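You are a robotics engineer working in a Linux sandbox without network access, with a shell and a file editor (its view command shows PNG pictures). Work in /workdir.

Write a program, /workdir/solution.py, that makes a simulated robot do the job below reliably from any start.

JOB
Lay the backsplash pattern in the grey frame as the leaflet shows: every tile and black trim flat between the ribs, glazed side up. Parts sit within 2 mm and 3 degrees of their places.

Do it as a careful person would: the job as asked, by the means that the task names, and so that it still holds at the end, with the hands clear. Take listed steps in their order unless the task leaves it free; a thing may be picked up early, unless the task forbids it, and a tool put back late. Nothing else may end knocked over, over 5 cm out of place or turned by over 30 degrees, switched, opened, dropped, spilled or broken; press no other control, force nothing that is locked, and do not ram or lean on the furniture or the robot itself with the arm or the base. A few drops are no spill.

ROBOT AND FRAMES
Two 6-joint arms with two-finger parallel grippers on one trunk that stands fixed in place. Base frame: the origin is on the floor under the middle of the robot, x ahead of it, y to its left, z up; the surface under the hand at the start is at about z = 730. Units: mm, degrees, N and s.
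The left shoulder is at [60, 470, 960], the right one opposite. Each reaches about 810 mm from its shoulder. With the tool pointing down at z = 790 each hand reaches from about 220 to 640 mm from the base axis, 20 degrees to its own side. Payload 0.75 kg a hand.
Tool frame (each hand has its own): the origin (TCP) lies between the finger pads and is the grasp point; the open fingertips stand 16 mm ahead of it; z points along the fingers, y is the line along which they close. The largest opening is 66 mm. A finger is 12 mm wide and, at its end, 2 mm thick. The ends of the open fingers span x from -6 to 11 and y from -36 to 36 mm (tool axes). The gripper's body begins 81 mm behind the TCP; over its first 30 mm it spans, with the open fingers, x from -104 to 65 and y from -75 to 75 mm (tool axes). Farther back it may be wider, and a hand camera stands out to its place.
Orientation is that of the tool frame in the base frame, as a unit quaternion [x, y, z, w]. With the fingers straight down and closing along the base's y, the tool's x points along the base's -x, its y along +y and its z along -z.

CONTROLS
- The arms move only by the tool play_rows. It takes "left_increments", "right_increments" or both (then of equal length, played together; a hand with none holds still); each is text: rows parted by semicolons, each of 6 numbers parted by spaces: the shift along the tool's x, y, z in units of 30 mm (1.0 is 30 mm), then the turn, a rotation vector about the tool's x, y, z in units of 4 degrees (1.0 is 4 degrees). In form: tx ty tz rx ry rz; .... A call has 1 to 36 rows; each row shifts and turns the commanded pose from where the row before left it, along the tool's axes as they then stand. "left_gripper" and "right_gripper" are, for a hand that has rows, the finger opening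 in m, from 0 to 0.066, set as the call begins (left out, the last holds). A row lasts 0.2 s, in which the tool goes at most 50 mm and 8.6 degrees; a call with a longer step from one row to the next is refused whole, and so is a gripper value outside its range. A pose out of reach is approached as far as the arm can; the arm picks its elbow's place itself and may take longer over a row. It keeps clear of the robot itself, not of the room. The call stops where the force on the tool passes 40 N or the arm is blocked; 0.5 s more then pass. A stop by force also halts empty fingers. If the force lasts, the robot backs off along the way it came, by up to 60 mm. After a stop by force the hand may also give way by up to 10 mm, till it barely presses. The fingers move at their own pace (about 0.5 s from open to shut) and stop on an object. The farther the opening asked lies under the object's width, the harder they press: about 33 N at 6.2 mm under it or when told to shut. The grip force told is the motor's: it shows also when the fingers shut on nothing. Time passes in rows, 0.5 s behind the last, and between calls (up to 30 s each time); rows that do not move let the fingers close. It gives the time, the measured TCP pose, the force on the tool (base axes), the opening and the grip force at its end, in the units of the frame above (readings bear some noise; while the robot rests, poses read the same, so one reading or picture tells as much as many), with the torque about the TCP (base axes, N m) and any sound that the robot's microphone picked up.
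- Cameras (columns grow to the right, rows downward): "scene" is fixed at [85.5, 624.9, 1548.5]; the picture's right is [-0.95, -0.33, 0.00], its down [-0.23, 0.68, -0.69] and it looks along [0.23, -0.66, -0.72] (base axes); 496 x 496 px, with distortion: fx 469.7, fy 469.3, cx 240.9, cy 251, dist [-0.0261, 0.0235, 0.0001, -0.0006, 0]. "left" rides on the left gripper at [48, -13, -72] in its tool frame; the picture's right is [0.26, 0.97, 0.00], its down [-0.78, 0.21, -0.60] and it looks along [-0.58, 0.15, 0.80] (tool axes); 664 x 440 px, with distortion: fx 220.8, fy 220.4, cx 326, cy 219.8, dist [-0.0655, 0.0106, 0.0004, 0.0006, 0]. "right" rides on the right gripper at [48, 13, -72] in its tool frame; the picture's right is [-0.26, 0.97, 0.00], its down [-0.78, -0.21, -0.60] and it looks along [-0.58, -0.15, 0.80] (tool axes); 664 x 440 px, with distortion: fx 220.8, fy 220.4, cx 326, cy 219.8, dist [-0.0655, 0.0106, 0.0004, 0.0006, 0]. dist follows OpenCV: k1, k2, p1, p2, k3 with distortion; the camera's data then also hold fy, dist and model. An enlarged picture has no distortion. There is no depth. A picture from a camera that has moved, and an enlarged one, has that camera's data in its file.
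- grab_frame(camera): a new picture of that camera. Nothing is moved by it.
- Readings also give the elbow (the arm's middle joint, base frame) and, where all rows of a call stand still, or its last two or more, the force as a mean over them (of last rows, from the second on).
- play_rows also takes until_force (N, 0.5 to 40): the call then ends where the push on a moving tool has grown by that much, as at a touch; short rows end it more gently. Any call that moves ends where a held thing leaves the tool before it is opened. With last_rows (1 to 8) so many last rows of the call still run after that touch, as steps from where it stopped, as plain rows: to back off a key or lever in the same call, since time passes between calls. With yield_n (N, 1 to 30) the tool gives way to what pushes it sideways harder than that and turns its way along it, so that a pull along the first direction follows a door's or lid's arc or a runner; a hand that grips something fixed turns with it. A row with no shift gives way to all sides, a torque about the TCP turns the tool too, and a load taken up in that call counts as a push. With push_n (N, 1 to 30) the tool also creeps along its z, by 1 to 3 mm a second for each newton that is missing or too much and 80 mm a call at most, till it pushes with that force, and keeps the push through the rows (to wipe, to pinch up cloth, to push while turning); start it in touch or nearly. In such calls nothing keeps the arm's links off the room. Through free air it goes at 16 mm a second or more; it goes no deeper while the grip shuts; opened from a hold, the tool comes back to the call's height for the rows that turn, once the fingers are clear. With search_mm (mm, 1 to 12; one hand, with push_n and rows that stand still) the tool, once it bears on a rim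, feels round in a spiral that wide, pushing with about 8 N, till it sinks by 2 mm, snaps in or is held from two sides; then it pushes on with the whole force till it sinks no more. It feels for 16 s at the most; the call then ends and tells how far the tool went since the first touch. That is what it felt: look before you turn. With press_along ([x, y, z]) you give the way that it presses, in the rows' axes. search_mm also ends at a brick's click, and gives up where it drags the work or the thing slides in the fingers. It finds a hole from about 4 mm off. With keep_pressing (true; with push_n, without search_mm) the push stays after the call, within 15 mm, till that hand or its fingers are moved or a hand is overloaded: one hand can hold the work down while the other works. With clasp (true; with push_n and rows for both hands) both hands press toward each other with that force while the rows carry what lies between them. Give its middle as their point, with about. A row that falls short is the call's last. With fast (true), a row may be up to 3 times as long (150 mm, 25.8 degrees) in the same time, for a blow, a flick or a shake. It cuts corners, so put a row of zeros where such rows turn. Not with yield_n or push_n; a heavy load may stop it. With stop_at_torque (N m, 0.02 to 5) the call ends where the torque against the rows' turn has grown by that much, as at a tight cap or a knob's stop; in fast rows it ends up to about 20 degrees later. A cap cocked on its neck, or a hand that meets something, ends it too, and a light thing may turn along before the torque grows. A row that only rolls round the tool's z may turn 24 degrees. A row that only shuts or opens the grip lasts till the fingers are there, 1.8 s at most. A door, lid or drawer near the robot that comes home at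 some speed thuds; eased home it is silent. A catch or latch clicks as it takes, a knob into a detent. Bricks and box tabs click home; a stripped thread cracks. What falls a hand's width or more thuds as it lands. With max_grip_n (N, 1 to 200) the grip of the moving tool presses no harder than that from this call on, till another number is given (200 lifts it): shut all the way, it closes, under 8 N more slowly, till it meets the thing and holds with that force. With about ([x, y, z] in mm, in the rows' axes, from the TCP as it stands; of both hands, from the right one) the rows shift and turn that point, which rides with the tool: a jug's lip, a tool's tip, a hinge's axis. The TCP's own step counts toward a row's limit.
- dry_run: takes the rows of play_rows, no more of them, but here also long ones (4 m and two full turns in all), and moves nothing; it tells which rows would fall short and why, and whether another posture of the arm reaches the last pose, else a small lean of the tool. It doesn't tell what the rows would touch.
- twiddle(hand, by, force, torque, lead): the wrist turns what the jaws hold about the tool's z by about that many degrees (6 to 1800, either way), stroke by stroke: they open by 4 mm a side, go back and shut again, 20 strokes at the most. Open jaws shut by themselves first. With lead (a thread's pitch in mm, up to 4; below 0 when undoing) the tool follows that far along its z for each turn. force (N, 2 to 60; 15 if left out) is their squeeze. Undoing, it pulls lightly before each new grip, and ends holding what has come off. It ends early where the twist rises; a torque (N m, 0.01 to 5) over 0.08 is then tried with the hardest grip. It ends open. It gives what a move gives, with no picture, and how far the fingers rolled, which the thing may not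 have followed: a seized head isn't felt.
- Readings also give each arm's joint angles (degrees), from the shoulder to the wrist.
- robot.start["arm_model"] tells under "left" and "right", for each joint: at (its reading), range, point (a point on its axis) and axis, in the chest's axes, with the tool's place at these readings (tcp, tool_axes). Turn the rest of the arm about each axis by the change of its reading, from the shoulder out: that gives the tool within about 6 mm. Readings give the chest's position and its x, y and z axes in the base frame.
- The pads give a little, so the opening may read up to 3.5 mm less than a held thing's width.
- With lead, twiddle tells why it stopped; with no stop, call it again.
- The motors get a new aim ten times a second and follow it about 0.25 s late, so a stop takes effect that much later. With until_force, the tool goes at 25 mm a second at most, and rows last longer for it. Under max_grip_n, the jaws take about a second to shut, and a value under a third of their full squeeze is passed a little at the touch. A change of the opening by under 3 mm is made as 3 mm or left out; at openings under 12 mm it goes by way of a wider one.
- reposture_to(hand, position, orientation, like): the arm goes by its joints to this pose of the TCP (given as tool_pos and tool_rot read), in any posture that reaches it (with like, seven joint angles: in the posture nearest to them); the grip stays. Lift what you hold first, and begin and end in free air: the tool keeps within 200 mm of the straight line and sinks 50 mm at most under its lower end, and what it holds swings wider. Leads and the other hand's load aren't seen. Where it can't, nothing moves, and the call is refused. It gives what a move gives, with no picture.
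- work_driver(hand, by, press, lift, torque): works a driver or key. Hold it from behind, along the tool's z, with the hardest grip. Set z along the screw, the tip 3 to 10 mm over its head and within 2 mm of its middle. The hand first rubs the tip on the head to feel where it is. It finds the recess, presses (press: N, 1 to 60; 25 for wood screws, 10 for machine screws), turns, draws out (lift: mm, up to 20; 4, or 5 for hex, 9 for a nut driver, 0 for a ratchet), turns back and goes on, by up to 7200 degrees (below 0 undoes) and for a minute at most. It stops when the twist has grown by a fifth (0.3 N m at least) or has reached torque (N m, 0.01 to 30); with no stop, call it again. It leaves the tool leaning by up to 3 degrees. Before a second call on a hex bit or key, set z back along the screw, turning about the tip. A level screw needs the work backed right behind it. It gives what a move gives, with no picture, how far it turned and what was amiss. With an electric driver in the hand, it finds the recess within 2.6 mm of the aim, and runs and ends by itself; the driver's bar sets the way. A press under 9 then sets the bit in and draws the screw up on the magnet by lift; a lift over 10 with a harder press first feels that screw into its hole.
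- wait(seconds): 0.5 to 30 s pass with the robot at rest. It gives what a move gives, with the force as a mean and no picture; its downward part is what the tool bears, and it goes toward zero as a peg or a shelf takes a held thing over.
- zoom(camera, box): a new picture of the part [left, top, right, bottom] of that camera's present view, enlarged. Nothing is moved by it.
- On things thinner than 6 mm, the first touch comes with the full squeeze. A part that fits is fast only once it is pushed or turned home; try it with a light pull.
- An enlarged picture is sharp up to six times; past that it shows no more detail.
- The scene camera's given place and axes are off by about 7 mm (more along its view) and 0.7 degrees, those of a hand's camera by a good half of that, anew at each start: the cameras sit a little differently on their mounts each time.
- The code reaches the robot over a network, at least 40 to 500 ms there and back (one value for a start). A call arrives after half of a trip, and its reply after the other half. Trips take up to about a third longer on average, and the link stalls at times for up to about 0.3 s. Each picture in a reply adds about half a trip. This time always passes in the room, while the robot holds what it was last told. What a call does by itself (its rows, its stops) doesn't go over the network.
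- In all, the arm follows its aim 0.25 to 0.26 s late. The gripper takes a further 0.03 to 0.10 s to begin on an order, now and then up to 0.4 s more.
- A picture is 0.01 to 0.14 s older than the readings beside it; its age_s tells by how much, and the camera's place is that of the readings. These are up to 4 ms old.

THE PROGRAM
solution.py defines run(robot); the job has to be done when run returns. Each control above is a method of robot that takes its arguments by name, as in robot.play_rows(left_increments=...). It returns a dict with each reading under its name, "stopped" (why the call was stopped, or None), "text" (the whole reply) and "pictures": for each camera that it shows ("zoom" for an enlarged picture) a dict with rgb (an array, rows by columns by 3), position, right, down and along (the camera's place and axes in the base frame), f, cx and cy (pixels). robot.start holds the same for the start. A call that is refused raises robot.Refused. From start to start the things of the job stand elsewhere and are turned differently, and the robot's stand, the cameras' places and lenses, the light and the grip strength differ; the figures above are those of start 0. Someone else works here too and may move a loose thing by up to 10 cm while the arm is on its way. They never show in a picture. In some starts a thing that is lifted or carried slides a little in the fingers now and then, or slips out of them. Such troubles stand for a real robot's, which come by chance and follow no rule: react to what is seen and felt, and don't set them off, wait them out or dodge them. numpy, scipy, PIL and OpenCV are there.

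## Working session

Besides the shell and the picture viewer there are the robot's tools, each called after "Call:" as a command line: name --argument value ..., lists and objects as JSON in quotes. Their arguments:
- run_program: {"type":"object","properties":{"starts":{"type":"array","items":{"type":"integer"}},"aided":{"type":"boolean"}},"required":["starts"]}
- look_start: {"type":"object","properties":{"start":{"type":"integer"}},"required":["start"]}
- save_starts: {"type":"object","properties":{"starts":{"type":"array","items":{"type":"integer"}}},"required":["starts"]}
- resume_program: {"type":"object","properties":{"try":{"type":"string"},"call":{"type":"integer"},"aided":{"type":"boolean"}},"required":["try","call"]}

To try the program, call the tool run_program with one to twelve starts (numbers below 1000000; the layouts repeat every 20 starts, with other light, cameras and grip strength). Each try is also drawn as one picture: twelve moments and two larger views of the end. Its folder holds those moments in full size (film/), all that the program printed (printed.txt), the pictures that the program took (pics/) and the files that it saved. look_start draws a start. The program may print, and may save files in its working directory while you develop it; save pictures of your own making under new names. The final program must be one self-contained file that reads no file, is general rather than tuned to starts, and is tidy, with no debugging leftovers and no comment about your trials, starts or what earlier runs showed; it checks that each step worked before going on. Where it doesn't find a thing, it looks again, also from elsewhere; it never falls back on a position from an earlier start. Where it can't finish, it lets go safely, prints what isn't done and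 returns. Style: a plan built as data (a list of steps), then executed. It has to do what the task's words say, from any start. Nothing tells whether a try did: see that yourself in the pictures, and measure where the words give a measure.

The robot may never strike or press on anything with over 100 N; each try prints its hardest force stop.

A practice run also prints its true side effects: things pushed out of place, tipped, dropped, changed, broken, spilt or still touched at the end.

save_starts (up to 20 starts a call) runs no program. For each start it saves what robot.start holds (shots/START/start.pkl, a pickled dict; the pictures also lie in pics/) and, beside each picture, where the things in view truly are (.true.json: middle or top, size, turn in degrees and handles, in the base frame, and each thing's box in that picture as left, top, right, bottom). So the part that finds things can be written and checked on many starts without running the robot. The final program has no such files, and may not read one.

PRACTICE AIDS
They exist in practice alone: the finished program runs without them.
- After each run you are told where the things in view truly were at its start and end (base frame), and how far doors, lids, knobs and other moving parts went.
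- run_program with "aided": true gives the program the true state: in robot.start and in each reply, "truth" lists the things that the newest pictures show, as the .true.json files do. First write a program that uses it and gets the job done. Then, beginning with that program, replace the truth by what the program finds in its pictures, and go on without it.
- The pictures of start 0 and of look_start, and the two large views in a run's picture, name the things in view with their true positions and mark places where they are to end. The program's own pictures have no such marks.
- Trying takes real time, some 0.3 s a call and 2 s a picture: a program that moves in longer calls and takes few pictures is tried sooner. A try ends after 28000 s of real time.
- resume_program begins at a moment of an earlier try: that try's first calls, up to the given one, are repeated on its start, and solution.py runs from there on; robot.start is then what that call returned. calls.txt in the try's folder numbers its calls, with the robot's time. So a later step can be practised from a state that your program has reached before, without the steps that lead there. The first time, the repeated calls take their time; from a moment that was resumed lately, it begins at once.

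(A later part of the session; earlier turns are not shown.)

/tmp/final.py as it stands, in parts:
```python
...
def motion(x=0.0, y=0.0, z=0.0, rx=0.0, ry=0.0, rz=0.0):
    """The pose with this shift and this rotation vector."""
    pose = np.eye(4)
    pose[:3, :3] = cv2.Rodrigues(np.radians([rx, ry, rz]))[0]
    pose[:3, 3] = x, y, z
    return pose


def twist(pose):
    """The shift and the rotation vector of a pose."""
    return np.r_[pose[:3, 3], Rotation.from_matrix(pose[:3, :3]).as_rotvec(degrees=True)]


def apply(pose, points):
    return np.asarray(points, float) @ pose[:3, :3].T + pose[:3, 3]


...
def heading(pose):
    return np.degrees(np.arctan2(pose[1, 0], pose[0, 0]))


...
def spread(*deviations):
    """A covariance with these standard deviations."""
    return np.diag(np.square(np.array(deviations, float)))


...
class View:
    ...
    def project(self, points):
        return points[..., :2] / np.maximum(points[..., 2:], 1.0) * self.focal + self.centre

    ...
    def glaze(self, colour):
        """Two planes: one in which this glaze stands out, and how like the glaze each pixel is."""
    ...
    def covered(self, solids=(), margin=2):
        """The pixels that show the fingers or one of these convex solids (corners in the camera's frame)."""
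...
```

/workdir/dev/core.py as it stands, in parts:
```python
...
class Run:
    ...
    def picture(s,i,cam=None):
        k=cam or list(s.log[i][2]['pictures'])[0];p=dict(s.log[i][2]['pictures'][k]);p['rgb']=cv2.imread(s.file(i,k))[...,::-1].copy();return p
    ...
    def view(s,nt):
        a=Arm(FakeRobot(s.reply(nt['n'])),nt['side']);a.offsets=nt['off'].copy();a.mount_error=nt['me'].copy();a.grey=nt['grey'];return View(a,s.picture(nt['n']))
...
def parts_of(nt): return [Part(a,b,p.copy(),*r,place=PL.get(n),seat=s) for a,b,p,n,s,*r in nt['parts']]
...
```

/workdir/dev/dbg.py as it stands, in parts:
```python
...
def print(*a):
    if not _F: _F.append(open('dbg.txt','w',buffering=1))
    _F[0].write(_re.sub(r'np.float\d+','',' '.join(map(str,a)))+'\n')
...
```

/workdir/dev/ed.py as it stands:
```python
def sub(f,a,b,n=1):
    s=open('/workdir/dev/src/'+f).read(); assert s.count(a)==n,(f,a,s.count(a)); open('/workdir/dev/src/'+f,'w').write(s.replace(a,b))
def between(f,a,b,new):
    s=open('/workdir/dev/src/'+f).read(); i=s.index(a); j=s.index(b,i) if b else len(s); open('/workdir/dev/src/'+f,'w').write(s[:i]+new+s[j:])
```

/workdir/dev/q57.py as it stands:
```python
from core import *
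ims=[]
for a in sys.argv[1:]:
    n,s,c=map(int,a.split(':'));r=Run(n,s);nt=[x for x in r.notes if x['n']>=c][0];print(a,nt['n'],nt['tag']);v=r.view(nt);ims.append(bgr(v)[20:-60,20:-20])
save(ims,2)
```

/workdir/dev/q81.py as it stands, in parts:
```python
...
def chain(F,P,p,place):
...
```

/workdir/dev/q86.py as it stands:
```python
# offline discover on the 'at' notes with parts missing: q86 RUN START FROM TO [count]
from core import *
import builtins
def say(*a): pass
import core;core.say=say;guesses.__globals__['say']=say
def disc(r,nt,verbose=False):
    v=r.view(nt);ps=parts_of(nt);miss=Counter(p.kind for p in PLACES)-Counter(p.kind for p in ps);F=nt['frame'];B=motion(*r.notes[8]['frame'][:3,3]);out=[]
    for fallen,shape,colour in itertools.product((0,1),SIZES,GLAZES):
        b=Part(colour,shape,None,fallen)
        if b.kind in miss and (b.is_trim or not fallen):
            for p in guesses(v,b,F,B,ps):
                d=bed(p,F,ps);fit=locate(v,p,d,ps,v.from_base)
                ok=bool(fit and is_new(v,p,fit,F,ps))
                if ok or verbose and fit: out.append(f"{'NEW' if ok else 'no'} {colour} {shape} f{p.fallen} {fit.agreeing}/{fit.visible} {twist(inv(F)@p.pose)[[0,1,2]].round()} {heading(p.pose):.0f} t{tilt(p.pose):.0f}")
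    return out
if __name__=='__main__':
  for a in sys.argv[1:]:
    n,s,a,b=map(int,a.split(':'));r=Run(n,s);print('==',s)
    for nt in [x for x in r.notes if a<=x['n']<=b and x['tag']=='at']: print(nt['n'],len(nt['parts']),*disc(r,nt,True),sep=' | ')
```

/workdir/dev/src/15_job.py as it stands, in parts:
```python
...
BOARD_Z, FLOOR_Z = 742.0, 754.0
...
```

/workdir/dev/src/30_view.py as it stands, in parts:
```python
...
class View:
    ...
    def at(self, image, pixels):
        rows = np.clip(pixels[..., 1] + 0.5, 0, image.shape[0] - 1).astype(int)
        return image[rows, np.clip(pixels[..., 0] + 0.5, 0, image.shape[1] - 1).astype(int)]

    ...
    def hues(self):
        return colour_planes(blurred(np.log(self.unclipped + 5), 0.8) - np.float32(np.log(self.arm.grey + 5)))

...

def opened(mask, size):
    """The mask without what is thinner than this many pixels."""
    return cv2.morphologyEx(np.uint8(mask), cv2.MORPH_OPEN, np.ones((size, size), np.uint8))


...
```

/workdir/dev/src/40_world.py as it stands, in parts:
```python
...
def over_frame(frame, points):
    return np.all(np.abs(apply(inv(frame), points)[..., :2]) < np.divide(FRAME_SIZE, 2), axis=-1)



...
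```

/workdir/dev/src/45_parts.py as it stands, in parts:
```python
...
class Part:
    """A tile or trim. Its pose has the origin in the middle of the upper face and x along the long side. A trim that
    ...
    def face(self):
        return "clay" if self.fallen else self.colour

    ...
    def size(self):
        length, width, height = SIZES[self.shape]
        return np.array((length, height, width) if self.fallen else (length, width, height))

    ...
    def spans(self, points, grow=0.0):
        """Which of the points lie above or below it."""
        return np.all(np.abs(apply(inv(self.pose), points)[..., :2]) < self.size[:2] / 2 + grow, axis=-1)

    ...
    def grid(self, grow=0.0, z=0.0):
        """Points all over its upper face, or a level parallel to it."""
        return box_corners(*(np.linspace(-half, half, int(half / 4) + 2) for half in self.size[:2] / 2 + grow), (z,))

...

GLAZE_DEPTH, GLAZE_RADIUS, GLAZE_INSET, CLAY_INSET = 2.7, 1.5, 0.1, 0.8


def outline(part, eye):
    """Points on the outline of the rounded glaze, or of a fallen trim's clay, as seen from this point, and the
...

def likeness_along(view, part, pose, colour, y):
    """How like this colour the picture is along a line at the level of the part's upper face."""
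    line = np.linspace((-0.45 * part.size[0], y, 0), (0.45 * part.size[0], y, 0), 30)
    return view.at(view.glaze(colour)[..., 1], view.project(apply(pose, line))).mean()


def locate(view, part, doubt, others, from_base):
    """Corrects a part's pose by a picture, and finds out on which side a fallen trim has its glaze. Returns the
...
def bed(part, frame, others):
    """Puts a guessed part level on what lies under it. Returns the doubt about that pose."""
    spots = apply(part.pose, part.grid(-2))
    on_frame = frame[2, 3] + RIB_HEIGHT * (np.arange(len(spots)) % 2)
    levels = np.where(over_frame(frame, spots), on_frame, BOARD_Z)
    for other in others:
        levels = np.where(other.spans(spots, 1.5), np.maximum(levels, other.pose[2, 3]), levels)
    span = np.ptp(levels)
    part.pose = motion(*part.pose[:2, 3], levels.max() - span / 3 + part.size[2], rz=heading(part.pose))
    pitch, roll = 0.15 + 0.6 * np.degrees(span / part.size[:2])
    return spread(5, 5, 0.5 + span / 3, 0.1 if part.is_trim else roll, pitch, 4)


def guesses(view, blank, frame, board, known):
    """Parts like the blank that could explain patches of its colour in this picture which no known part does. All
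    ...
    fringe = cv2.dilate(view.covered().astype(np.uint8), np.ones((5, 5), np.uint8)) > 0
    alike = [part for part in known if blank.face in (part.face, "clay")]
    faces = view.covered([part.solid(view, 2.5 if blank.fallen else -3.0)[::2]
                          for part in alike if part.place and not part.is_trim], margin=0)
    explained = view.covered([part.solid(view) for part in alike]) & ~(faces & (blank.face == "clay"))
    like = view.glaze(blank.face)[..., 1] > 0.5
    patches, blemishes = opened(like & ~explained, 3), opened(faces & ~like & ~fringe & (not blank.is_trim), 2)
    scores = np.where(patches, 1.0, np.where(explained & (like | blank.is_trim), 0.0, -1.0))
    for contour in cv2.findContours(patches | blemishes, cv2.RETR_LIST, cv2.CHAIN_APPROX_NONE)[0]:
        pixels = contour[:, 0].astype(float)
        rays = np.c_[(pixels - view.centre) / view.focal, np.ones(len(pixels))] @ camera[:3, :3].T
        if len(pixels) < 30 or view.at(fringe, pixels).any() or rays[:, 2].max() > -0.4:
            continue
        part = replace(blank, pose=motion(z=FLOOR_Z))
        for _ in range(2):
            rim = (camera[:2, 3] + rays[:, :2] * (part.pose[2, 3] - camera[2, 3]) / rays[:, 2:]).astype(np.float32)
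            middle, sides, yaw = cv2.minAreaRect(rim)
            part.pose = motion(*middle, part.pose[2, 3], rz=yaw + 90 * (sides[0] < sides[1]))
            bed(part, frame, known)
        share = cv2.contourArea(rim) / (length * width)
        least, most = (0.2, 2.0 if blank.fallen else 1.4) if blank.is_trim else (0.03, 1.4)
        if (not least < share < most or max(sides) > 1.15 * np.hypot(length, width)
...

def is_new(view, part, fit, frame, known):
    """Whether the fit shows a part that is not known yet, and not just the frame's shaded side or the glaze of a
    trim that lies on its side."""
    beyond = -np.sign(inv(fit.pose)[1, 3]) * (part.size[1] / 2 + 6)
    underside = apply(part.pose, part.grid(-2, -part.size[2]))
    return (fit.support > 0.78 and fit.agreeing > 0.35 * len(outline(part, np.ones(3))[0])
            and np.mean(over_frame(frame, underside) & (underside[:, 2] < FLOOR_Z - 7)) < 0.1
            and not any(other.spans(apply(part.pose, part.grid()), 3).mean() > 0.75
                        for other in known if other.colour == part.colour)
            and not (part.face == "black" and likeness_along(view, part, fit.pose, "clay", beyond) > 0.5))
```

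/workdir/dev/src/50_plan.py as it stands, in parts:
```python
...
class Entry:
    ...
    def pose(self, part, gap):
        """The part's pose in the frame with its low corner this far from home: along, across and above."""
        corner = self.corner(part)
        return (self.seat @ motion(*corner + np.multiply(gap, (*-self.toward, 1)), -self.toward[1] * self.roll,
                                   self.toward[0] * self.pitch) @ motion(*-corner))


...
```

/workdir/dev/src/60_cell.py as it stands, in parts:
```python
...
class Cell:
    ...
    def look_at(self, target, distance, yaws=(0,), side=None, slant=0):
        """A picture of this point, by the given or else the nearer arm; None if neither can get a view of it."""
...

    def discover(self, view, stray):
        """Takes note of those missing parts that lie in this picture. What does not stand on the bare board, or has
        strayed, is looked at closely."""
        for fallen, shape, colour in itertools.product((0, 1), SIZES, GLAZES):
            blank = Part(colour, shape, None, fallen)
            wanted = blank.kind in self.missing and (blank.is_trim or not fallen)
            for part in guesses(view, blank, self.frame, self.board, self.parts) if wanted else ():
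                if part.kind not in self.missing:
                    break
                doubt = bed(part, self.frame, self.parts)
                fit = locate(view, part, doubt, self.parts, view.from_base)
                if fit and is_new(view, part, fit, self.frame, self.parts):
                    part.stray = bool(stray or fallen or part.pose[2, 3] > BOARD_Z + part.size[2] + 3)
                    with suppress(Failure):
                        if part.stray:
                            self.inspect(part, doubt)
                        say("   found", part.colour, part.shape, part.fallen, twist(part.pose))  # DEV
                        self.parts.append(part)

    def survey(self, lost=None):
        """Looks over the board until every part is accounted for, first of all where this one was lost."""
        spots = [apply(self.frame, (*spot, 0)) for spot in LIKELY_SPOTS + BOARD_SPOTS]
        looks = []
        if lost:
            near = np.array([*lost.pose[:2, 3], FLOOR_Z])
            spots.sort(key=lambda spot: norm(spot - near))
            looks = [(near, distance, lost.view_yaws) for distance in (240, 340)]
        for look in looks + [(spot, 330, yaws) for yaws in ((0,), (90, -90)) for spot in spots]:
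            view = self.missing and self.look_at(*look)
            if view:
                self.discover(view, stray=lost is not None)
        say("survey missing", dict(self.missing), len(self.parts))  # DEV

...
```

View /workdir/v/a.png

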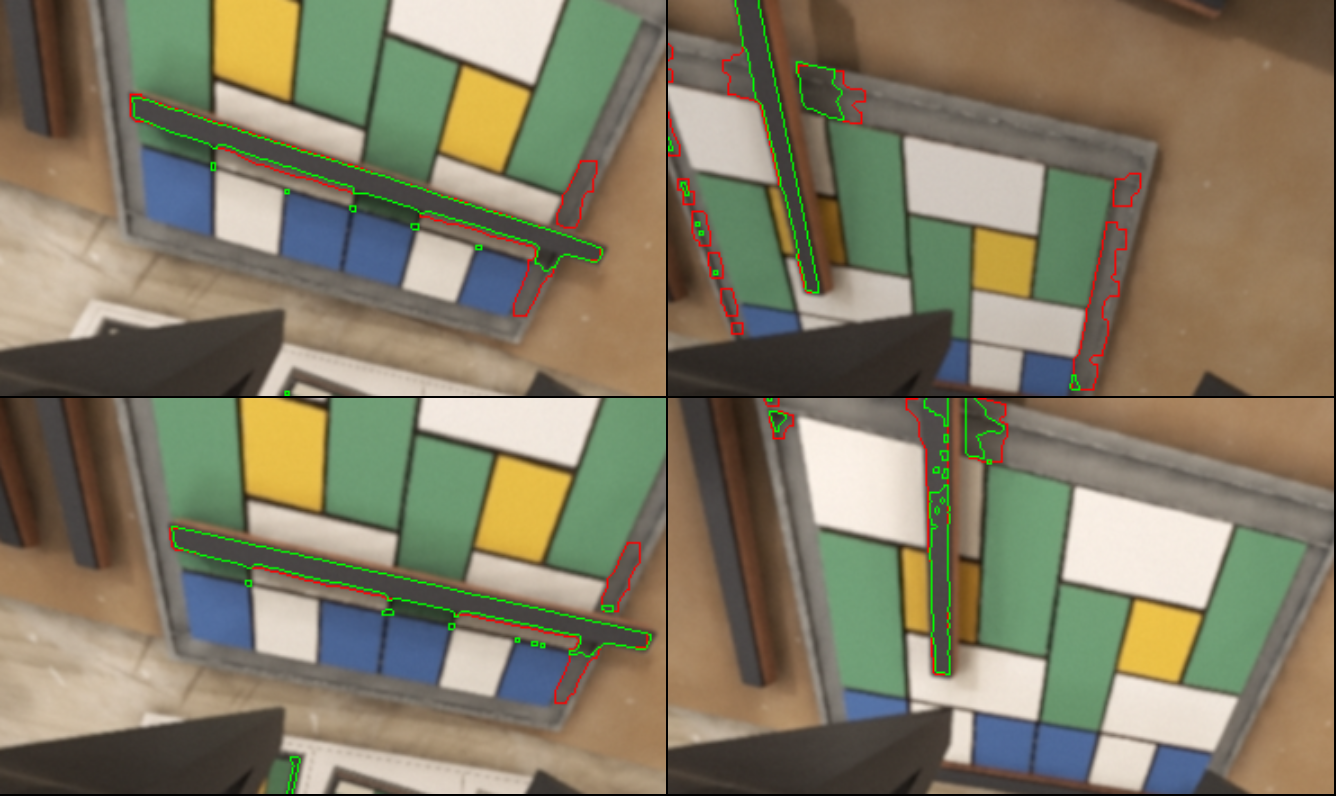

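```bash
cd /workdir/dev; python3 - <<'E'
from ed import *
sub('45_parts.py','''    for contour in cv2.findContours(patches | blemishes, cv2.RETR_LIST, cv2.CHAIN_APPROX_NONE)[0]:
        pixels = contour[:, 0].astype(float)
        rays = np.c_[(pixels - view.centre) / view.focal, np.ones(len(pixels))] @ camera[:3, :3].T
        if len(pixels) < 30 or view.at(fringe, pixels).any() or rays[:, 2].max() > -0.4:
            continue
''','''    masks = [opened(patches & (view.hues[..., 2] < level), 3) for level in SHADOW_LEVELS if blank.face == "black"]
    for pixels in itertools.chain(*map(contours, [patches | blemishes, *masks])):
        rays = np.c_[(pixels - view.centre) / view.focal, np.ones(len(pixels))] @ camera[:3, :3].T
        cut_off = view.at(fringe, pixels).any() and not (blank.stray and blank.is_trim)
        if len(pixels) < 30 or cut_off or rays[:, 2].max() > -0.4:
            continue
''')
sub('45_parts.py','''GLAZE_DEPTH, GLAZE_RADIUS, GLAZE_INSET, CLAY_INSET = 2.7, 1.5, 0.1, 0.8
''','''GLAZE_DEPTH, GLAZE_RADIUS, GLAZE_INSET, CLAY_INSET = 2.7, 1.5, 0.1, 0.8
# Lightnesses at which black glaze may part from the shadows beside it.
SHADOW_LEVELS = (-0.7, -0.9)
''')
sub('30_view.py','''def opened(mask, size):''','''def contours(mask):
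    return [contour[:, 0].astype(float) for contour in cv2.findContours(mask, cv2.RETR_LIST, cv2.CHAIN_APPROX_NONE)[0]]


def opened(mask, size):''')
sub('60_cell.py','''            blank = Part(colour, shape, None, fallen)
''','''            blank = Part(colour, shape, None, fallen, stray)
''')
sub('60_cell.py','''part.stray = bool(stray or fallen or part.pose[2, 3] > BOARD_Z + part.size[2] + 3)''','''part.stray = bool(stray or fallen or part.pose[2, 3] > BOARD_Z + part.size[2] + 3)''')
E
sed -i 's/b=Part(colour,shape,None,fallen)/b=Part(colour,shape,None,fallen,True)/' q86.py; time python3 q86.py 36:2000:530:545 36:2002:660:685 36:2010:770:800 36:2010:940:975 | cut -c1-260
```

```text
== 2000
533 | 19 | no black long trim f0 87/126 [95. 85. 25.] 90 t0 | NEW black long trim f-1 171/175 [-30. -34.  26.] 90 t1
535 | 19 | NEW black long trim f-1 165/197 [-31. -81.  15.] 90 t0
537 | 19 | no black long trim f0 45/69 [184. 131.  41.] 178 t1 | NEW black long trim f-1 237/238 [-31. -35.  27.] 90 t0
539 | 19 | no black long trim f-1 121/195 [ -31. -127.   19.] 91 t3
541 | 19 | NEW black long trim f-1 208/213 [-31. -33.  26.] 90 t1
543 | 19 | no black long trim f0 66/70 [121. 140.  25.] -0 t0 | NEW black long trim f-1 225/238 [-31. -37.  28.] 90 t0
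545 | 19 | NEW black long trim f-1 135/149 [-30. -34.  25.] 90 t0
== 2002
669 | 19 | NEW black short trim f-1 100/102 [-39.  61.  25.] 179 t1
671 | 19 | NEW black short trim f-1 141/145 [-39.  62.  26.] 180 t0
673 | 19 | no black short trim f0 111/148 [  13. -124.   36.] 180 t0 | NEW black short trim f-1 148/152 [-38.  62.  25.] 179 t1
675 | 19 | NEW black short trim f-1 146/152 [-39.  60.  20.] 180 t3
677 | 19 | NEW black short trim f1 64/78 [-45.  59.  21.] -0 t2
679 | 19 | NEW black short trim f-1 125/132 [-39.  57.  16.] 180 t0
681 | 19 | NEW black short trim f-1 101/102 [-39.  61.  22.] 179 t2
683 | 19 | NEW black short trim f-1 65/66 [-38.  61.  26.] 180 t0
685 | 19 | NEW black short trim f1 61/61 [-34.  62.  18.] 0 t3
== 2010
772 | 19 | NEW black long trim f0 209/234 [31. 18. 21.] 93 t2 | NEW black long trim f0 207/234 [29. 19. 24.] 93 t2
774 | 19 | NEW black long trim f0 213/238 [27. 26. 30.] 94 t1 | NEW black long trim f0 221/238 [27. 22. 35.] 94 t1
776 | 19 | NEW black long trim f0 228/238 [27. 24. 32.] 94 t1
778 | 19 | NEW black long trim f0 229/238 [27. 24. 32.] 94 t1
780 | 19 | NEW black long trim f0 222/238 [27. 23. 35.] 94 t1 | NEW black long trim f0 222/238 [27. 23. 35.] 94 t1
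782 | 19 | no black long trim f0 111/176 [33. 60. 24.] 94 t0 | no black long trim f0 115/172 [30. 21. 29.] 94 t0
785 | 19 | NEW black long trim f0 204/218 [31. 27. 19.] 94 t1
788 | 19 | no black long trim f0 115/182 [31. 23. 28.] 94 t1 | no black long trim f0 30/35 [-238. -182.   11.] 6 t7 | no black long trim f0 119/177 [31. 16. 23.] 94 t1
791 | 19 | no black long trim f0 139/195 [25. 22. 34.] 94 t1 | no black long trim f0 138/195 [25. 22. 33.] 95 t1 | no black long trim f0 116/191 [28. 23. 31.] 95 t1 | no black long trim f0 45/70 [-285. -455.    8.] 89 t0 | no black long trim f0 44/70 [-283. -4
794 | 19 | NEW black long trim f0 211/236 [28. 21. 21.] 94 t0
796 | 19 | no black long trim f0 112/172 [31. 18. 27.] 93 t2
799 | 19 | NEW black long trim f0 140/168 [ 27. -15.  27.] 94 t1 | NEW black long trim f0 140/168 [ 27. -15.  27.] 94 t1 | NEW black long trim f0 141/168 [ 27. -15.  27.] 94 t1
== 2010
946 | 19 | NEW black short trim f0 86/104 [-35. -71.  24.] 4 t1 | NEW black short trim f0 100/105 [-72. -71.  26.] 4 t1
948 | 19 | NEW black short trim f0 86/98 [ -56. -138.   26.] 3 t2 | NEW black short trim f0 101/104 [-74. -66.  34.] 4 t1 | NEW black short trim f0 101/104 [-74. -66.  34.] 4 t1
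950 | 19 | no black short trim f0 107/146 [ -18. -141.   28.] 4 t1 | NEW black short trim f0 128/142 [-74. -65.  37.] 4 t1
952 | 19 | NEW black short trim f0 110/116 [-82. -70.  23.] 5 t0 | NEW black short trim f0 108/127 [-88. -70.  24.] 4 t0
954 | 19 | NEW black short trim f0 110/128 [ -26. -139.   28.] -178 t4 | NEW black short trim f0 115/124 [-72. -71.  27.] 5 t1 | NEW black short trim f0 117/125 [-72. -71.  27.] 5 t1 | NEW black short trim f0 117/125 [-72. -71.  27.] 5 t1 | no black short trim
956 | 19 | NEW black short trim f0 59/59 [-73. -70.  24.] 4 t0 | NEW black short trim f0 59/59 [-73. -70.  24.] 4 t0
959 | 19 | no black short trim f0 32/53 [-284. -452.    8.] 89 t0 | NEW black short trim f0 134/140 [-75. -68.  32.] 5 t0 | no black short trim f0 46/68 [-280. -399.    8.] 89 t0 | NEW black short trim f0 134/140 [-75. -68.  32.] 5 t0 | no black short trim f0 
962 | 19 | NEW black short trim f0 147/152 [-71. -69.  24.] 5 t3 | NEW black short trim f0 147/152 [-72. -69.  27.] 5 t2
964 | 19 | NEW black short trim f0 97/120 [  5. 143.  33.] 4 t0 | NEW black short trim f0 107/109 [-73. -69.  27.] 5 t2 | NEW black short trim f0 107/109 [-73. -69.  27.] 5 t2
966 | 19 | no black short trim f0 52/64 [-84. -74.  29.] 4 t0 | NEW black short trim f0 70/70 [-74. -73.  29.] 4 t1
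968 | 19
970 | 19 | no black short trim f0 47/47 [-73. -72.  26.] 5 t2
973 | 19 | no black short trim f0 46/61 [-77. -68.  23.] 5 t0 | NEW black short trim f0 63/65 [-72. -68.  24.] 5 t1 | no black short trim f0 47/62 [-77. -67.  23.] 5 t0
real	0m43.123s
user	0m42.108s
sys	0m1.354s
```

```bash
cd /workdir/dev; python3 - <<'E'
from ed import *
sub('45_parts.py','''    return spread(5, 5, 0.5 + span / 3, 0.1 if part.is_trim else roll, pitch, 4)''','''    return spread(25 if part.is_trim and part.stray else 5, 5, 0.5 + span / 3, 0.1 if part.is_trim else roll, pitch, 4)''')
sub('60_cell.py','''    def discover(self, view, stray):
        """Takes note of those missing parts that lie in this picture. What does not stand on the bare board, or has
        strayed, is looked at closely."""''','''    def discover(self, view, stray, trim_support):
        """Takes note of those missing parts that lie in this picture; of a trim, so much of the outline has to show.
        What does not stand on the bare board, or has strayed, is looked at closely."""''')
sub('60_cell.py','''                if fit and is_new(view, part, fit, self.frame, self.parts):''','''                if fit and fit.support > trim_support * part.is_trim and is_new(view, part, fit, self.frame, self.parts):''')
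sub('60_cell.py','''        """Looks over the board until every part is accounted for, first of all where this one was lost."""''','''        """Looks over the board until every part is accounted for, first of all where this one was lost. A shadow can
        pass for a lost trim, so at first only a very good likeness is taken for it."""''')
sub('60_cell.py','''        for look in looks + [(spot, 330, yaws) for yaws in ((0,), (90, -90)) for spot in spots]:
            view = self.missing and self.look_at(*look)
            if view:
                self.discover(view, stray=lost is not None)''','''        for count, look in enumerate(looks + [(spot, 330, yaws) for yaws in ((0,), (90, -90)) for spot in spots]):
            view = self.missing and self.look_at(*look)
            if view:
                self.discover(view, stray=bool(lost), trim_support=0.92 - 0.005 * count if lost else 0.0)''')
E
cat > q88.py <<'E'
# false finds: all parts known, an extra trim pretended missing
from q86 import *
import random
random.seed(int(sys.argv[1]));T=time.time();cnt=0;res=[]
dirs=glob.glob('/workdir/runs/03[46]_start*');random.shuffle(dirs)
for d in dirs:
    n,s=os.path.basename(d).split('_start');r=Run(int(n),int(s))
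    if s in('2000','2004'): continue
    ns=[x for x in r.notes if x['tag']=='at' and len(x['parts'])==20 and sum(bool(p[3]) for p in x['parts'])>=16 and inv(r.view(x).from_base)[2,3]>930 and not any(p[6] and not p[3] for p in x['parts'])] if 0 else [x for x in r.notes if x['tag']=='at' and len(x['parts'])==19 and sum(bool(p[3]) for p in x['parts'])>=14]
    for nt in ns[:5]:
        later=next(x for x in r.notes if x['n']>nt['n'] and len(x['parts'])==20 and x['tag']!='at') if any(x['n']>nt['n'] and len(x['parts'])==20 and x['tag']!='at' for x in r.notes) else None
        if not later: continue
        v=r.view(nt);ps=parts_of(nt)+parts_of(later)[-1:];F=nt['frame'];B=motion(*r.notes[8]['frame'][:3,3]);cnt+=1
        for fallen,shape in itertools.product((0,1),('short trim','long trim')):
            for p in guesses(v,Part('black',shape,None,fallen,True),F,B,ps):
                fit=locate(v,p,bed(p,F,ps),ps,v.from_base)
                if fit and is_new(v,p,fit,F,ps): print(s,nt['n'],shape,p.fallen,f'{fit.agreeing}/{fit.visible}={fit.support:.2f}',twist(inv(F)@p.pose)[:3].round(),round(heading(p.pose)),flush=True)
    if time.time()-T>480: break
print('views',cnt)
E
(python3 q86.py 36:2000:530:545 36:2002:660:685 36:2010:770:800 36:2010:940:975 | sed 's/| no [^|]*//g; s/black //g' | cut -c1-260 > /tmp/a1.txt; python3 q88.py 2 > /tmp/a3.txt )& python3 q88.py 1 > /tmp/a2.txt; wait; cat /tmp/a1.txt /tmp/a2.txt
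```

```text
== 2000
533 | 19 | NEW long trim f-1 171/175 [-30. -33.  26.] 90 t1
535 | 19 | NEW long trim f-1 163/191 [-31. -75.  21.] 90 t0
537 | 19 | NEW long trim f-1 236/238 [-31. -35.  26.] 90 t0
539 | 19 
541 | 19 | NEW long trim f-1 208/213 [-31. -32.  25.] 90 t1
543 | 19 | NEW long trim f-1 225/238 [-31. -37.  28.] 90 t0
545 | 19 | NEW long trim f-1 137/152 [-30. -33.  25.] 90 t1
== 2002
669 | 19 | NEW short trim f-1 100/102 [-39.  61.  25.] 179 t0
671 | 19 | NEW short trim f-1 141/145 [-39.  62.  26.] 180 t0
673 | 19 | NEW short trim f-1 148/152 [-38.  62.  25.] 179 t1
675 | 19 | NEW short trim f-1 146/152 [-39.  60.  20.] 180 t3
677 | 19 | NEW short trim f1 64/78 [-43.  59.  21.] -0 t2
679 | 19 | NEW short trim f-1 133/134 [-38.  56.  16.] 179 t1
681 | 19 | NEW short trim f-1 101/102 [-39.  61.  22.] 179 t2
683 | 19
685 | 19 | NEW short trim f1 60/60 [-36.  61.  22.] -0 t1
== 2010
772 | 19 | NEW long trim f0 194/220 [32. 22. 17.] 94 t1 | NEW long trim f0 211/232 [31. 37. 21.] 93 t1
774 | 19 | NEW long trim f0 214/238 [28. 34. 21.] 94 t2 | NEW long trim f0 221/238 [27. 22. 35.] 94 t1
776 | 19 | NEW long trim f0 228/238 [27. 24. 32.] 94 t1
778 | 19 | NEW long trim f0 229/238 [27. 24. 32.] 94 t1
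780 | 19 | NEW long trim f0 222/238 [27. 23. 34.] 94 t1 | NEW long trim f0 222/238 [27. 23. 34.] 94 t1
782 | 19 
785 | 19 | NEW long trim f0 211/219 [31. 21. 19.] 94 t1
788 | 19 
791 | 19 
794 | 19 | NEW long trim f0 211/236 [28. 21. 21.] 94 t0
796 | 19 
799 | 19 | NEW long trim f0 141/168 [ 26. -15.  28.] 94 t1 | NEW long trim f0 141/168 [ 26. -15.  28.] 94 t1 | NEW long trim f0 141/168 [ 26. -15.  28.] 94 t1
== 2010
946 | 19 | NEW short trim f0 101/107 [-70. -72.  23.] 4 t2 | NEW short trim f0 100/105 [-71. -72.  24.] 4 t1
948 | 19 | NEW short trim f0 85/99 [ -56. -138.   26.] 3 t2 | NEW short trim f0 102/105 [-74. -66.  34.] 4 t1 | NEW short trim f0 102/105 [-74. -66.  34.] 4 t1
950 | 19 | NEW short trim f0 128/141 [-75. -65.  37.] 4 t0
952 | 19 | NEW short trim f0 110/116 [-82. -70.  23.] 5 t0 | NEW short trim f0 108/127 [-88. -70.  24.] 4 t0
954 | 19 | NEW short trim f0 109/129 [ -25. -139.   28.] -178 t3 | NEW short trim f0 113/123 [-69. -73.  24.] 4 t0 | NEW short trim f0 114/123 [-69. -73.  24.] 4 t0 | NEW short trim f0 114/123 [-69. -73.  24.] 4 t0 
956 | 19 | NEW short trim f0 59/59 [-73. -70.  23.] 4 t0 | NEW short trim f0 59/59 [-73. -70.  23.] 4 t0
959 | 19 | NEW short trim f0 134/140 [-75. -68.  32.] 4 t1 | NEW short trim f0 134/152 [-70. -67.  24.] 5 t1 
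962 | 19 | NEW short trim f0 147/152 [-71. -69.  24.] 5 t3 | NEW short trim f0 147/152 [-72. -69.  27.] 5 t2
964 | 19 | NEW short trim f0 97/120 [  5. 143.  33.] 4 t0 | NEW short trim f0 107/109 [-73. -69.  27.] 5 t2 | NEW short trim f0 107/109 [-73. -69.  27.] 5 t2
966 | 19 | NEW short trim f0 71/71 [-74. -74.  29.] 5 t0 | NEW short trim f0 70/70 [-74. -73.  29.] 4 t1 
968 | 19
970 | 19 
973 | 19 | NEW short trim f0 64/65 [-71. -67.  23.] 5 t0 
380 504 short trim 0 54/63=0.86 [ 60. 139.  37.] 1
386 431 short trim 0 73/83=0.88 [ 45. 143.  30.] 2
386 431 short trim 0 72/88=0.82 [ 37. 143.  30.] 2
2010 656 short trim 0 117/132=0.89 [92. 44. 28.] 94
2010 656 short trim 0 94/110=0.85 [ -3. 142.  28.] 4
2010 656 long trim 0 128/132=0.97 [94. 19. 26.] 94
2010 658 long trim 0 142/150=0.95 [89. 33. 24.] 95
2012 613 short trim 0 77/80=0.96 [ 49. 142.  32.] -179
2012 613 short trim 0 75/80=0.94 [ 50. 142.  33.] 1
2012 615 short trim 0 64/65=0.98 [ 73. 129.  34.] 179
2012 615 short trim 0 64/64=1.00 [ 74. 130.  34.] 180
2012 615 short trim 0 67/85=0.79 [-98. -45.  46.] 89
2012 623 short trim 0 73/86=0.85 [ 64. 130.  35.] 178
2012 623 short trim 0 62/76=0.82 [ 81. 132.  33.] 178
202 580 short trim 1 56/63=0.89 [ -41. -189.    2.] 1
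202 583 short trim -1 73/74=0.99 [ -41. -193.    2.] 1
202 585 short trim -1 134/152=0.88 [ -39. -193.   14.] 1
202 587 short trim -1 102/122=0.84 [ -38. -196.    9.] 0
202 589 short trim 0 119/141=0.84 [ -18. -221.   15.] 0
views 58
```

```bash
cd /workdir/dev; grep found ../runs/036_start2012/dbg.txt | tail -2;  python3 q57.py 36:2010:656 36:2010:658 36:2012:613 36:2012:615
```

```text
      found green long 0 [409.1  360.14 753.88  -0.01   0.49   2.36]
      found black short trim 0 [403.68 -93.26 787.4   -0.08  -0.04 179.59]
36:2010:656 656 at
36:2010:658 658 at
36:2012:613 613 at
36:2012:615 615 at
```

View /workdir/v/a.png

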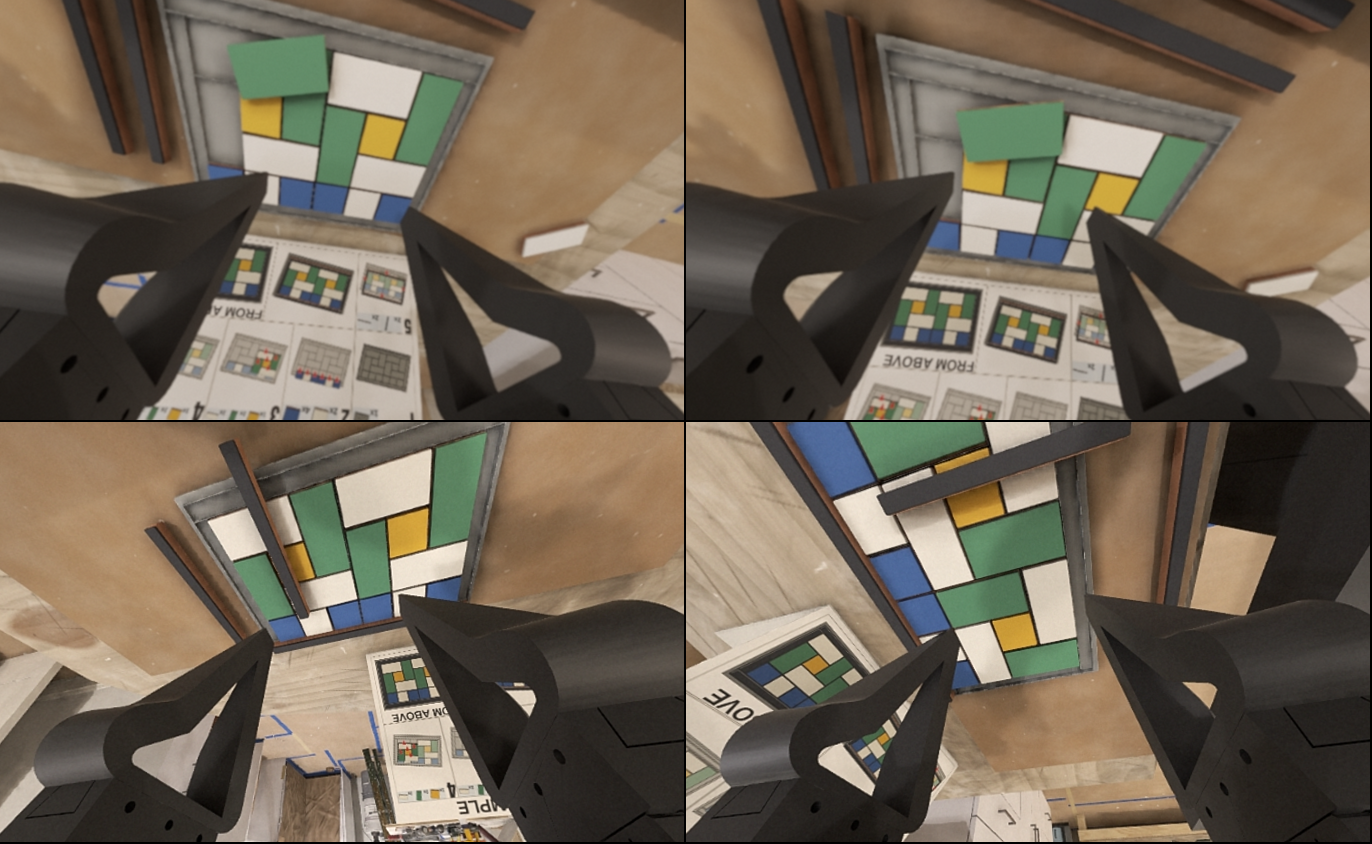

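```bash
cd /workdir/dev; cat > q89.py <<'E'
from q86 import *
def feats(v,p,fit):
    eye=inv(fit.pose)[:3,3];side=np.sign(eye[1]);out=[]
    hid=v.covered()
    for z in(-6,-10,-14):
        line=np.linspace((-0.45*p.size[0],side*7,z),(0.45*p.size[0],side*7,z),30);u=v.project(apply(fit.pose,line));ok=~v.at(hid,u)
        out.append(v.at(v.glaze('clay')[...,1],u[ok]).mean() if ok.any() else -1)
    line=np.linspace((-0.45*p.size[0],0,0),(0.45*p.size[0],0,0),30);u=v.project(apply(fit.pose,line));ok=~v.at(hid,u)
    return f"slope {(abs(eye[1])-7)/eye[2]:.2f} d {norm(eye):.0f} clay {np.array(out)} L {np.median(v.at(v.hues[...,2],u[ok])):.2f}"
cases=[(36,2010,772,800,(27,24)),(36,2010,946,975,(-73,-69)),(36,2010,656,658,None),(36,2012,613,635,(-51,-83)),(34,380,504,504,None),(34,386,431,431,None)]
for n,s,a,b,true in cases:
    r=Run(n,s)
    for nt in [x for x in r.notes if a<=x['n']<=b and x['tag']=='at']:
        v=r.view(nt);ps=parts_of(nt);F=nt['frame'];B=motion(*r.notes[8]['frame'][:3,3]);seen=[]
        for shape in('short trim','long trim'):
            for p in guesses(v,Part('black',shape,None,0,True),F,B,ps):
                fit=locate(v,p,bed(p,F,ps),ps,v.from_base)
                if fit and is_new(v,p,fit,F,ps):
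                    q=twist(inv(F)@p.pose)[:3].round()
                    if any(norm(q-x)<10 for x in seen): continue
                    seen.append(q);print('T' if true and norm(q[:2]-true)<45 else 'F',s,nt['n'],shape[0],f'{fit.support:.2f}',q,feats(v,p,fit))
E
python3 q89.py | sort -s -k1,1
```

```text
F 2010 785 s 0.88 [28. 74. 28.] slope 0.40 d 337 clay [0.49 0.95 0.93] L -0.82
F 2010 799 s 0.93 [ 26. -41.  32.] slope 0.08 d 335 clay [0. 0. 0.] L -0.85
F 2010 946 l 0.95 [-137.  -72.   25.] slope 0.24 d 284 clay [0.75 0.85 0.73] L -0.77
F 2010 948 s 0.86 [ -56. -138.   26.] slope 0.88 d 284 clay [0. 0. 0.] L -0.71
F 2010 952 l 0.85 [-152.  -71.   22.] slope 0.22 d 313 clay [0.51 0.69 0.59] L -0.88
F 2010 954 s 0.84 [ -25. -139.   28.] slope 0.82 d 404 clay [0. 0. 0.] L -0.84
F 2010 954 l 0.81 [  -5. -137.   30.] slope 0.81 d 407 clay [0.03 0.02 0.03] L -0.84
F 2010 954 l 0.92 [-134.  -73.   24.] slope 0.58 d 356 clay [0.93 0.87 0.79] L -0.95
F 2010 959 l 0.96 [-135.  -67.   24.] slope 0.09 d 299 clay [0.06 0.05 0.04] L -0.97
F 2010 959 l 0.85 [-145.  -68.   24.] slope 0.09 d 300 clay [0.08 0.05 0.05] L -0.97
F 2010 964 s 0.81 [  5. 143.  33.] slope 0.45 d 395 clay [0.01 0.   0.  ] L -0.57
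F 2010 656 s 0.89 [92. 44. 28.] slope 0.64 d 322 clay [0. 0. 0.] L -0.61
F 2010 656 s 0.85 [ -3. 142.  28.] slope 0.49 d 311 clay [0. 0. 0.] L -0.56
F 2010 656 l 0.97 [94. 19. 26.] slope 0.64 d 323 clay [0. 0. 0.] L -0.62
F 2010 658 l 0.95 [89. 33. 24.] slope 0.97 d 310 clay [0. 0. 0.] L -0.66
F 2012 613 s 0.96 [ 49. 142.  32.] slope 0.52 d 344 clay [0. 0. 0.] L -0.82
F 2012 615 s 0.98 [ 73. 129.  34.] slope 0.90 d 314 clay [0. 0. 0.] L -1.15
F 2012 615 s 0.88 [-99.  23.  44.] slope 0.12 d 216 clay [0. 0. 0.] L -0.52
F 2012 615 l 0.89 [-111.  -81.   25.] slope 0.05 d 220 clay [0.07 0.11 0.12] L -0.86
F 2012 623 s 0.85 [ 64. 130.  35.] slope 0.80 d 403 clay [0. 0. 0.] L -0.99
F 2012 623 s 0.82 [ 81. 132.  33.] slope 0.80 d 412 clay [0. 0. 0.] L -1.15
F 2012 631 s 0.89 [ 21. 142.  34.] slope 0.46 d 368 clay [0. 0. 0.] L -0.70
F 2012 635 s 0.82 [   3. -161.   20.] slope 0.67 d 130 clay [0. 0. 0.] L -0.65
F 380 504 s 0.98 [ -12. -209.   10.] slope 0.73 d 360 clay [0.8  0.89 0.9 ] L -0.70
F 380 504 s 0.86 [ 60. 139.  37.] slope 0.50 d 321 clay [0. 0. 0.] L -0.65
F 386 431 s 0.88 [ 45. 143.  30.] slope 0.53 d 325 clay [0. 0. 0.] L -0.89
T 2010 772 l 0.88 [32. 22. 17.] slope 0.39 d 301 clay [0.5  0.79 0.67] L -0.83
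T 2010 772 l 0.91 [31. 37. 21.] slope 0.39 d 298 clay [0.49 0.81 0.65] L -0.83
T 2010 774 l 0.90 [28. 34. 21.] slope 0.05 d 217 clay [0. 0. 0.] L -0.79
T 2010 774 l 0.93 [27. 22. 35.] slope 0.05 d 203 clay [0. 0. 0.] L -0.79
T 2010 776 l 0.96 [27. 24. 32.] slope 0.10 d 300 clay [0.   0.   0.01] L -0.84
T 2010 778 l 0.96 [27. 24. 32.] slope 0.20 d 293 clay [0.12 0.21 0.14] L -0.84
T 2010 780 l 0.93 [27. 23. 34.] slope 0.09 d 307 clay [0. 0. 0.] L -0.83
T 2010 785 l 0.96 [31. 21. 19.] slope 0.40 d 322 clay [0.43 0.92 0.95] L -0.85
T 2010 794 l 0.89 [28. 21. 21.] slope 0.11 d 361 clay [0. 0. 0.] L -0.81
T 2010 799 l 0.84 [ 26. -15.  28.] slope 0.08 d 352 clay [0. 0. 0.] L -0.85
T 2010 946 s 0.94 [-70. -72.  23.] slope 0.24 d 282 clay [0.74 0.82 0.79] L -0.78
T 2010 948 s 0.97 [-74. -66.  34.] slope 0.56 d 237 clay [0.91 0.84 0.73] L -0.81
T 2010 950 s 0.91 [-75. -65.  37.] slope 0.43 d 331 clay [0.9  0.82 0.68] L -0.90
T 2010 952 s 0.95 [-82. -70.  23.] slope 0.22 d 314 clay [0.51 0.68 0.58] L -0.88
T 2010 954 s 0.92 [-69. -73.  24.] slope 0.58 d 360 clay [0.92 0.87 0.79] L -0.95
T 2010 956 s 1.00 [-73. -70.  23.] slope 0.23 d 306 clay [0.64 0.77 0.56] L -0.83
T 2010 959 s 0.96 [-75. -68.  32.] slope 0.09 d 296 clay [0.08 0.08 0.03] L -0.96
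T 2010 962 s 0.97 [-71. -69.  24.] slope 0.10 d 345 clay [0.06 0.11 0.08] L -0.88
T 2010 964 s 0.98 [-73. -69.  27.] slope 0.22 d 340 clay [0.34 0.47 0.36] L -0.85
T 2010 966 s 1.00 [-74. -74.  29.] slope 1.88 d 338 clay [0.86 0.8  0.78] L -0.87
T 2010 973 s 0.98 [-71. -67.  23.] slope 0.08 d 274 clay [0.16 0.21 0.14] L -0.94
T 2012 615 s 0.97 [-51. -80.  33.] slope 0.05 d 208 clay [0.06 0.08 0.08] L -0.86
T 2012 623 s 0.98 [-52. -80.  32.] slope 0.08 d 299 clay [0.05 0.07 0.04] L -0.96
T 2012 631 s 0.89 [-49. -81.  27.] slope 0.26 d 327 clay [0.44 0.6  0.51] L -0.89
T 2012 633 s 0.94 [-52. -81.  34.] slope 0.52 d 160 clay [0.86 0.94 0.92] L -0.99
T 2012 635 s 0.99 [-50. -80.  33.] slope 1.79 d 170 clay [0.94 0.93 0.94] L -1.08
T 2012 635 s 0.91 [-41. -67.  26.] slope 1.79 d 186 clay [0.92 0.94 0.94] L -1.08
```

```bash
cd /workdir/dev; cp src_old7/60_cell.py src/60_cell.py; python3 - <<'E'
from ed import *
sub('60_cell.py','''            blank = Part(colour, shape, None, fallen)
''','''            blank = Part(colour, shape, None, fallen, stray)
''')
sub('60_cell.py','''            looks = [(near, distance, lost.view_yaws) for distance in (240, 340)]''','''            looks = [(near, distance, lost.view_yaws, None, slant) for distance, slant in ((240, 0), (300, 20))]''')
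sub('60_cell.py','''self.discover(view, stray=lost is not None)''','''self.discover(view, stray=bool(lost or self.laid))''')
sub('45_parts.py','''def likeness_along(view, part, pose, colour, y):
    """How like this colour the picture is along a line at the level of the part's upper face."""
    line = np.linspace((-0.45 * part.size[0], y, 0), (0.45 * part.size[0], y, 0), 30)''','''def likeness_along(view, part, pose, colour, y, z=0.0):
    """How like this colour the picture is along a line that runs the length of the part."""
    line = np.linspace((-0.45 * part.size[0], y, z), (0.45 * part.size[0], y, z), 30)''')
between('45_parts.py','''def is_new(''',None,'''def is_new(view, part, fit, frame, known):
    """Whether the fit shows a part that is not known yet. The frame's shaded rim, or the glaze of a trim that lies on
    its side, can pass for an upright trim: a true one has clay on its near side and none beyond it."""
    near, half_width = np.sign(inv(fit.pose)[1, 3]), part.size[1] / 2
    clay_beyond, clay_below = (likeness_along(view, part, fit.pose, "clay", *spot)
                               for spot in ((-near * (half_width + 6), 0), (near * half_width, -10)))
    underside = apply(part.pose, part.grid(-2, -part.size[2]))
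    return (fit.support > 0.78 and fit.agreeing > 0.35 * len(outline(part, np.ones(3))[0])
            and np.mean(over_frame(frame, underside) & (underside[:, 2] < FLOOR_Z - 7)) < 0.1
            and not any(other.spans(apply(part.pose, part.grid()), 3).mean() > 0.75
                        for other in known if other.colour == part.colour)
            and not (part.face == "black" and (clay_beyond > 0.5 or part.stray and clay_below < 0.3)))
''')
E
sed -n '/def discover/,/def look_for/p' src/60_cell.py
(python3 q86.py 36:2000:530:545 36:2002:660:685 36:2010:770:800 36:2010:940:975 36:2012:610:635| sed 's/| no [^|]*//g; s/black //g' | cut -c1-160 | grep NEW > /tmp/a1.txt )& python3 q88.py 1 > /tmp/a2.txt; wait; cat /tmp/a1.txt /tmp/a2.txt
```

```text
    def discover(self, view, stray):
        """Takes note of those missing parts that lie in this picture. What does not stand on the bare board, or has
        strayed, is looked at closely."""
        for fallen, shape, colour in itertools.product((0, 1), SIZES, GLAZES):
            blank = Part(colour, shape, None, fallen, stray)
            wanted = blank.kind in self.missing and (blank.is_trim or not fallen)
            for part in guesses(view, blank, self.frame, self.board, self.parts) if wanted else ():
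                if part.kind not in self.missing:
                    break
                doubt = bed(part, self.frame, self.parts)
                fit = locate(view, part, doubt, self.parts, view.from_base)
                if fit and is_new(view, part, fit, self.frame, self.parts):
                    part.stray = bool(stray or fallen or part.pose[2, 3] > BOARD_Z + part.size[2] + 3)
                    with suppress(Failure):
                        if part.stray:
                            self.inspect(part, doubt)
                        say("   found", part.colour, part.shape, part.fallen, twist(part.pose))  # DEV
                        self.parts.append(part)

    def survey(self, lost=None):
        """Looks over the board until every part is accounted for, first of all where this one was lost."""
        spots = [apply(self.frame, (*spot, 0)) for spot in LIKELY_SPOTS + BOARD_SPOTS]
        looks = []
        if lost:
            near = np.array([*lost.pose[:2, 3], FLOOR_Z])
            spots.sort(key=lambda spot: norm(spot - near))
            looks = [(near, distance, lost.view_yaws, None, slant) for distance, slant in ((240, 0), (300, 20))]
        for look in looks + [(spot, 330, yaws) for yaws in ((0,), (90, -90)) for spot in spots]:
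            view = self.missing and self.look_at(*look)
            if view:
                self.discover(view, stray=bool(lost or self.laid))
        say("survey missing", dict(self.missing), len(self.parts))  # DEV

    def look_for(self, *parts):
533 | 19 | NEW long trim f-1 171/175 [-30. -33.  26.] 90 t1
535 | 19 | NEW long trim f-1 163/191 [-31. -75.  21.] 90 t0
537 | 19 | NEW long trim f-1 236/238 [-31. -35.  26.] 90 t0
541 | 19 | NEW long trim f-1 208/213 [-31. -32.  25.] 90 t1
543 | 19 | NEW long trim f-1 225/238 [-31. -37.  28.] 90 t0
545 | 19 | NEW long trim f-1 137/152 [-30. -33.  25.] 90 t1
669 | 19 | NEW short trim f-1 100/102 [-39.  61.  25.] 179 t0
671 | 19 | NEW short trim f-1 141/145 [-39.  62.  26.] 180 t0
673 | 19 | NEW short trim f-1 148/152 [-38.  62.  25.] 179 t1
675 | 19 | NEW short trim f-1 146/152 [-39.  60.  20.] 180 t3
677 | 19 | NEW short trim f1 64/78 [-43.  59.  21.] -0 t2
679 | 19 | NEW short trim f-1 133/134 [-38.  56.  16.] 179 t1
681 | 19 | NEW short trim f-1 101/102 [-39.  61.  22.] 179 t2
685 | 19 | NEW short trim f1 60/60 [-36.  61.  22.] -0 t1
772 | 19 | NEW long trim f0 194/220 [32. 22. 17.] 94 t1 | NEW long trim f0 211/232 [31. 37. 21.] 93 t1
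785 | 19 | NEW long trim f0 211/219 [31. 21. 19.] 94 t1
946 | 19 | NEW short trim f0 101/107 [-70. -72.  23.] 4 t2 | NEW short trim f0 100/105 [-71. -72.  24.] 4 t1
948 | 19 | NEW short trim f0 102/105 [-74. -66.  34.] 4 t1 | NEW short trim f0 102/105 [-74. -66.  34.] 4 t1
950 | 19 | NEW short trim f0 128/141 [-75. -65.  37.] 4 t0
952 | 19 | NEW short trim f0 110/116 [-82. -70.  23.] 5 t0 | NEW short trim f0 108/127 [-88. -70.  24.] 4 t0
954 | 19 | NEW short trim f0 113/123 [-69. -73.  24.] 4 t0 | NEW short trim f0 114/123 [-69. -73.  24.] 4 t0 | NEW short trim f0 114/123 [-69. -73.  24.] 4 t0 
956 | 19 | NEW short trim f0 59/59 [-73. -70.  23.] 4 t0 | NEW short trim f0 59/59 [-73. -70.  23.] 4 t0
964 | 19 | NEW short trim f0 107/109 [-73. -69.  27.] 5 t2 | NEW short trim f0 107/109 [-73. -69.  27.] 5 t2
966 | 19 | NEW short trim f0 71/71 [-74. -74.  29.] 5 t0 | NEW short trim f0 70/70 [-74. -73.  29.] 4 t1 
631 | 19 | NEW short trim f0 136/152 [-49. -81.  27.] -180 t3 | NEW short trim f0 138/152 [-50. -80.  31.] 180 t0
633 | 19 | NEW short trim f0 139/148 [-52. -81.  34.] 179 t1
635 | 19 | NEW short trim f0 147/148 [-50. -80.  33.] 179 t0 | NEW short trim f0 135/148 [-41. -67.  26.] 180 t0 
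202 580 short trim 1 56/63=0.89 [ -41. -189.    2.] 1
202 583 short trim -1 73/74=0.99 [ -41. -193.    2.] 1
202 585 short trim -1 134/152=0.88 [ -39. -193.   14.] 1
202 587 short trim -1 102/122=0.84 [ -38. -196.    9.] 0
202 589 short trim 0 119/141=0.84 [ -18. -221.   15.] 0
views 58
```

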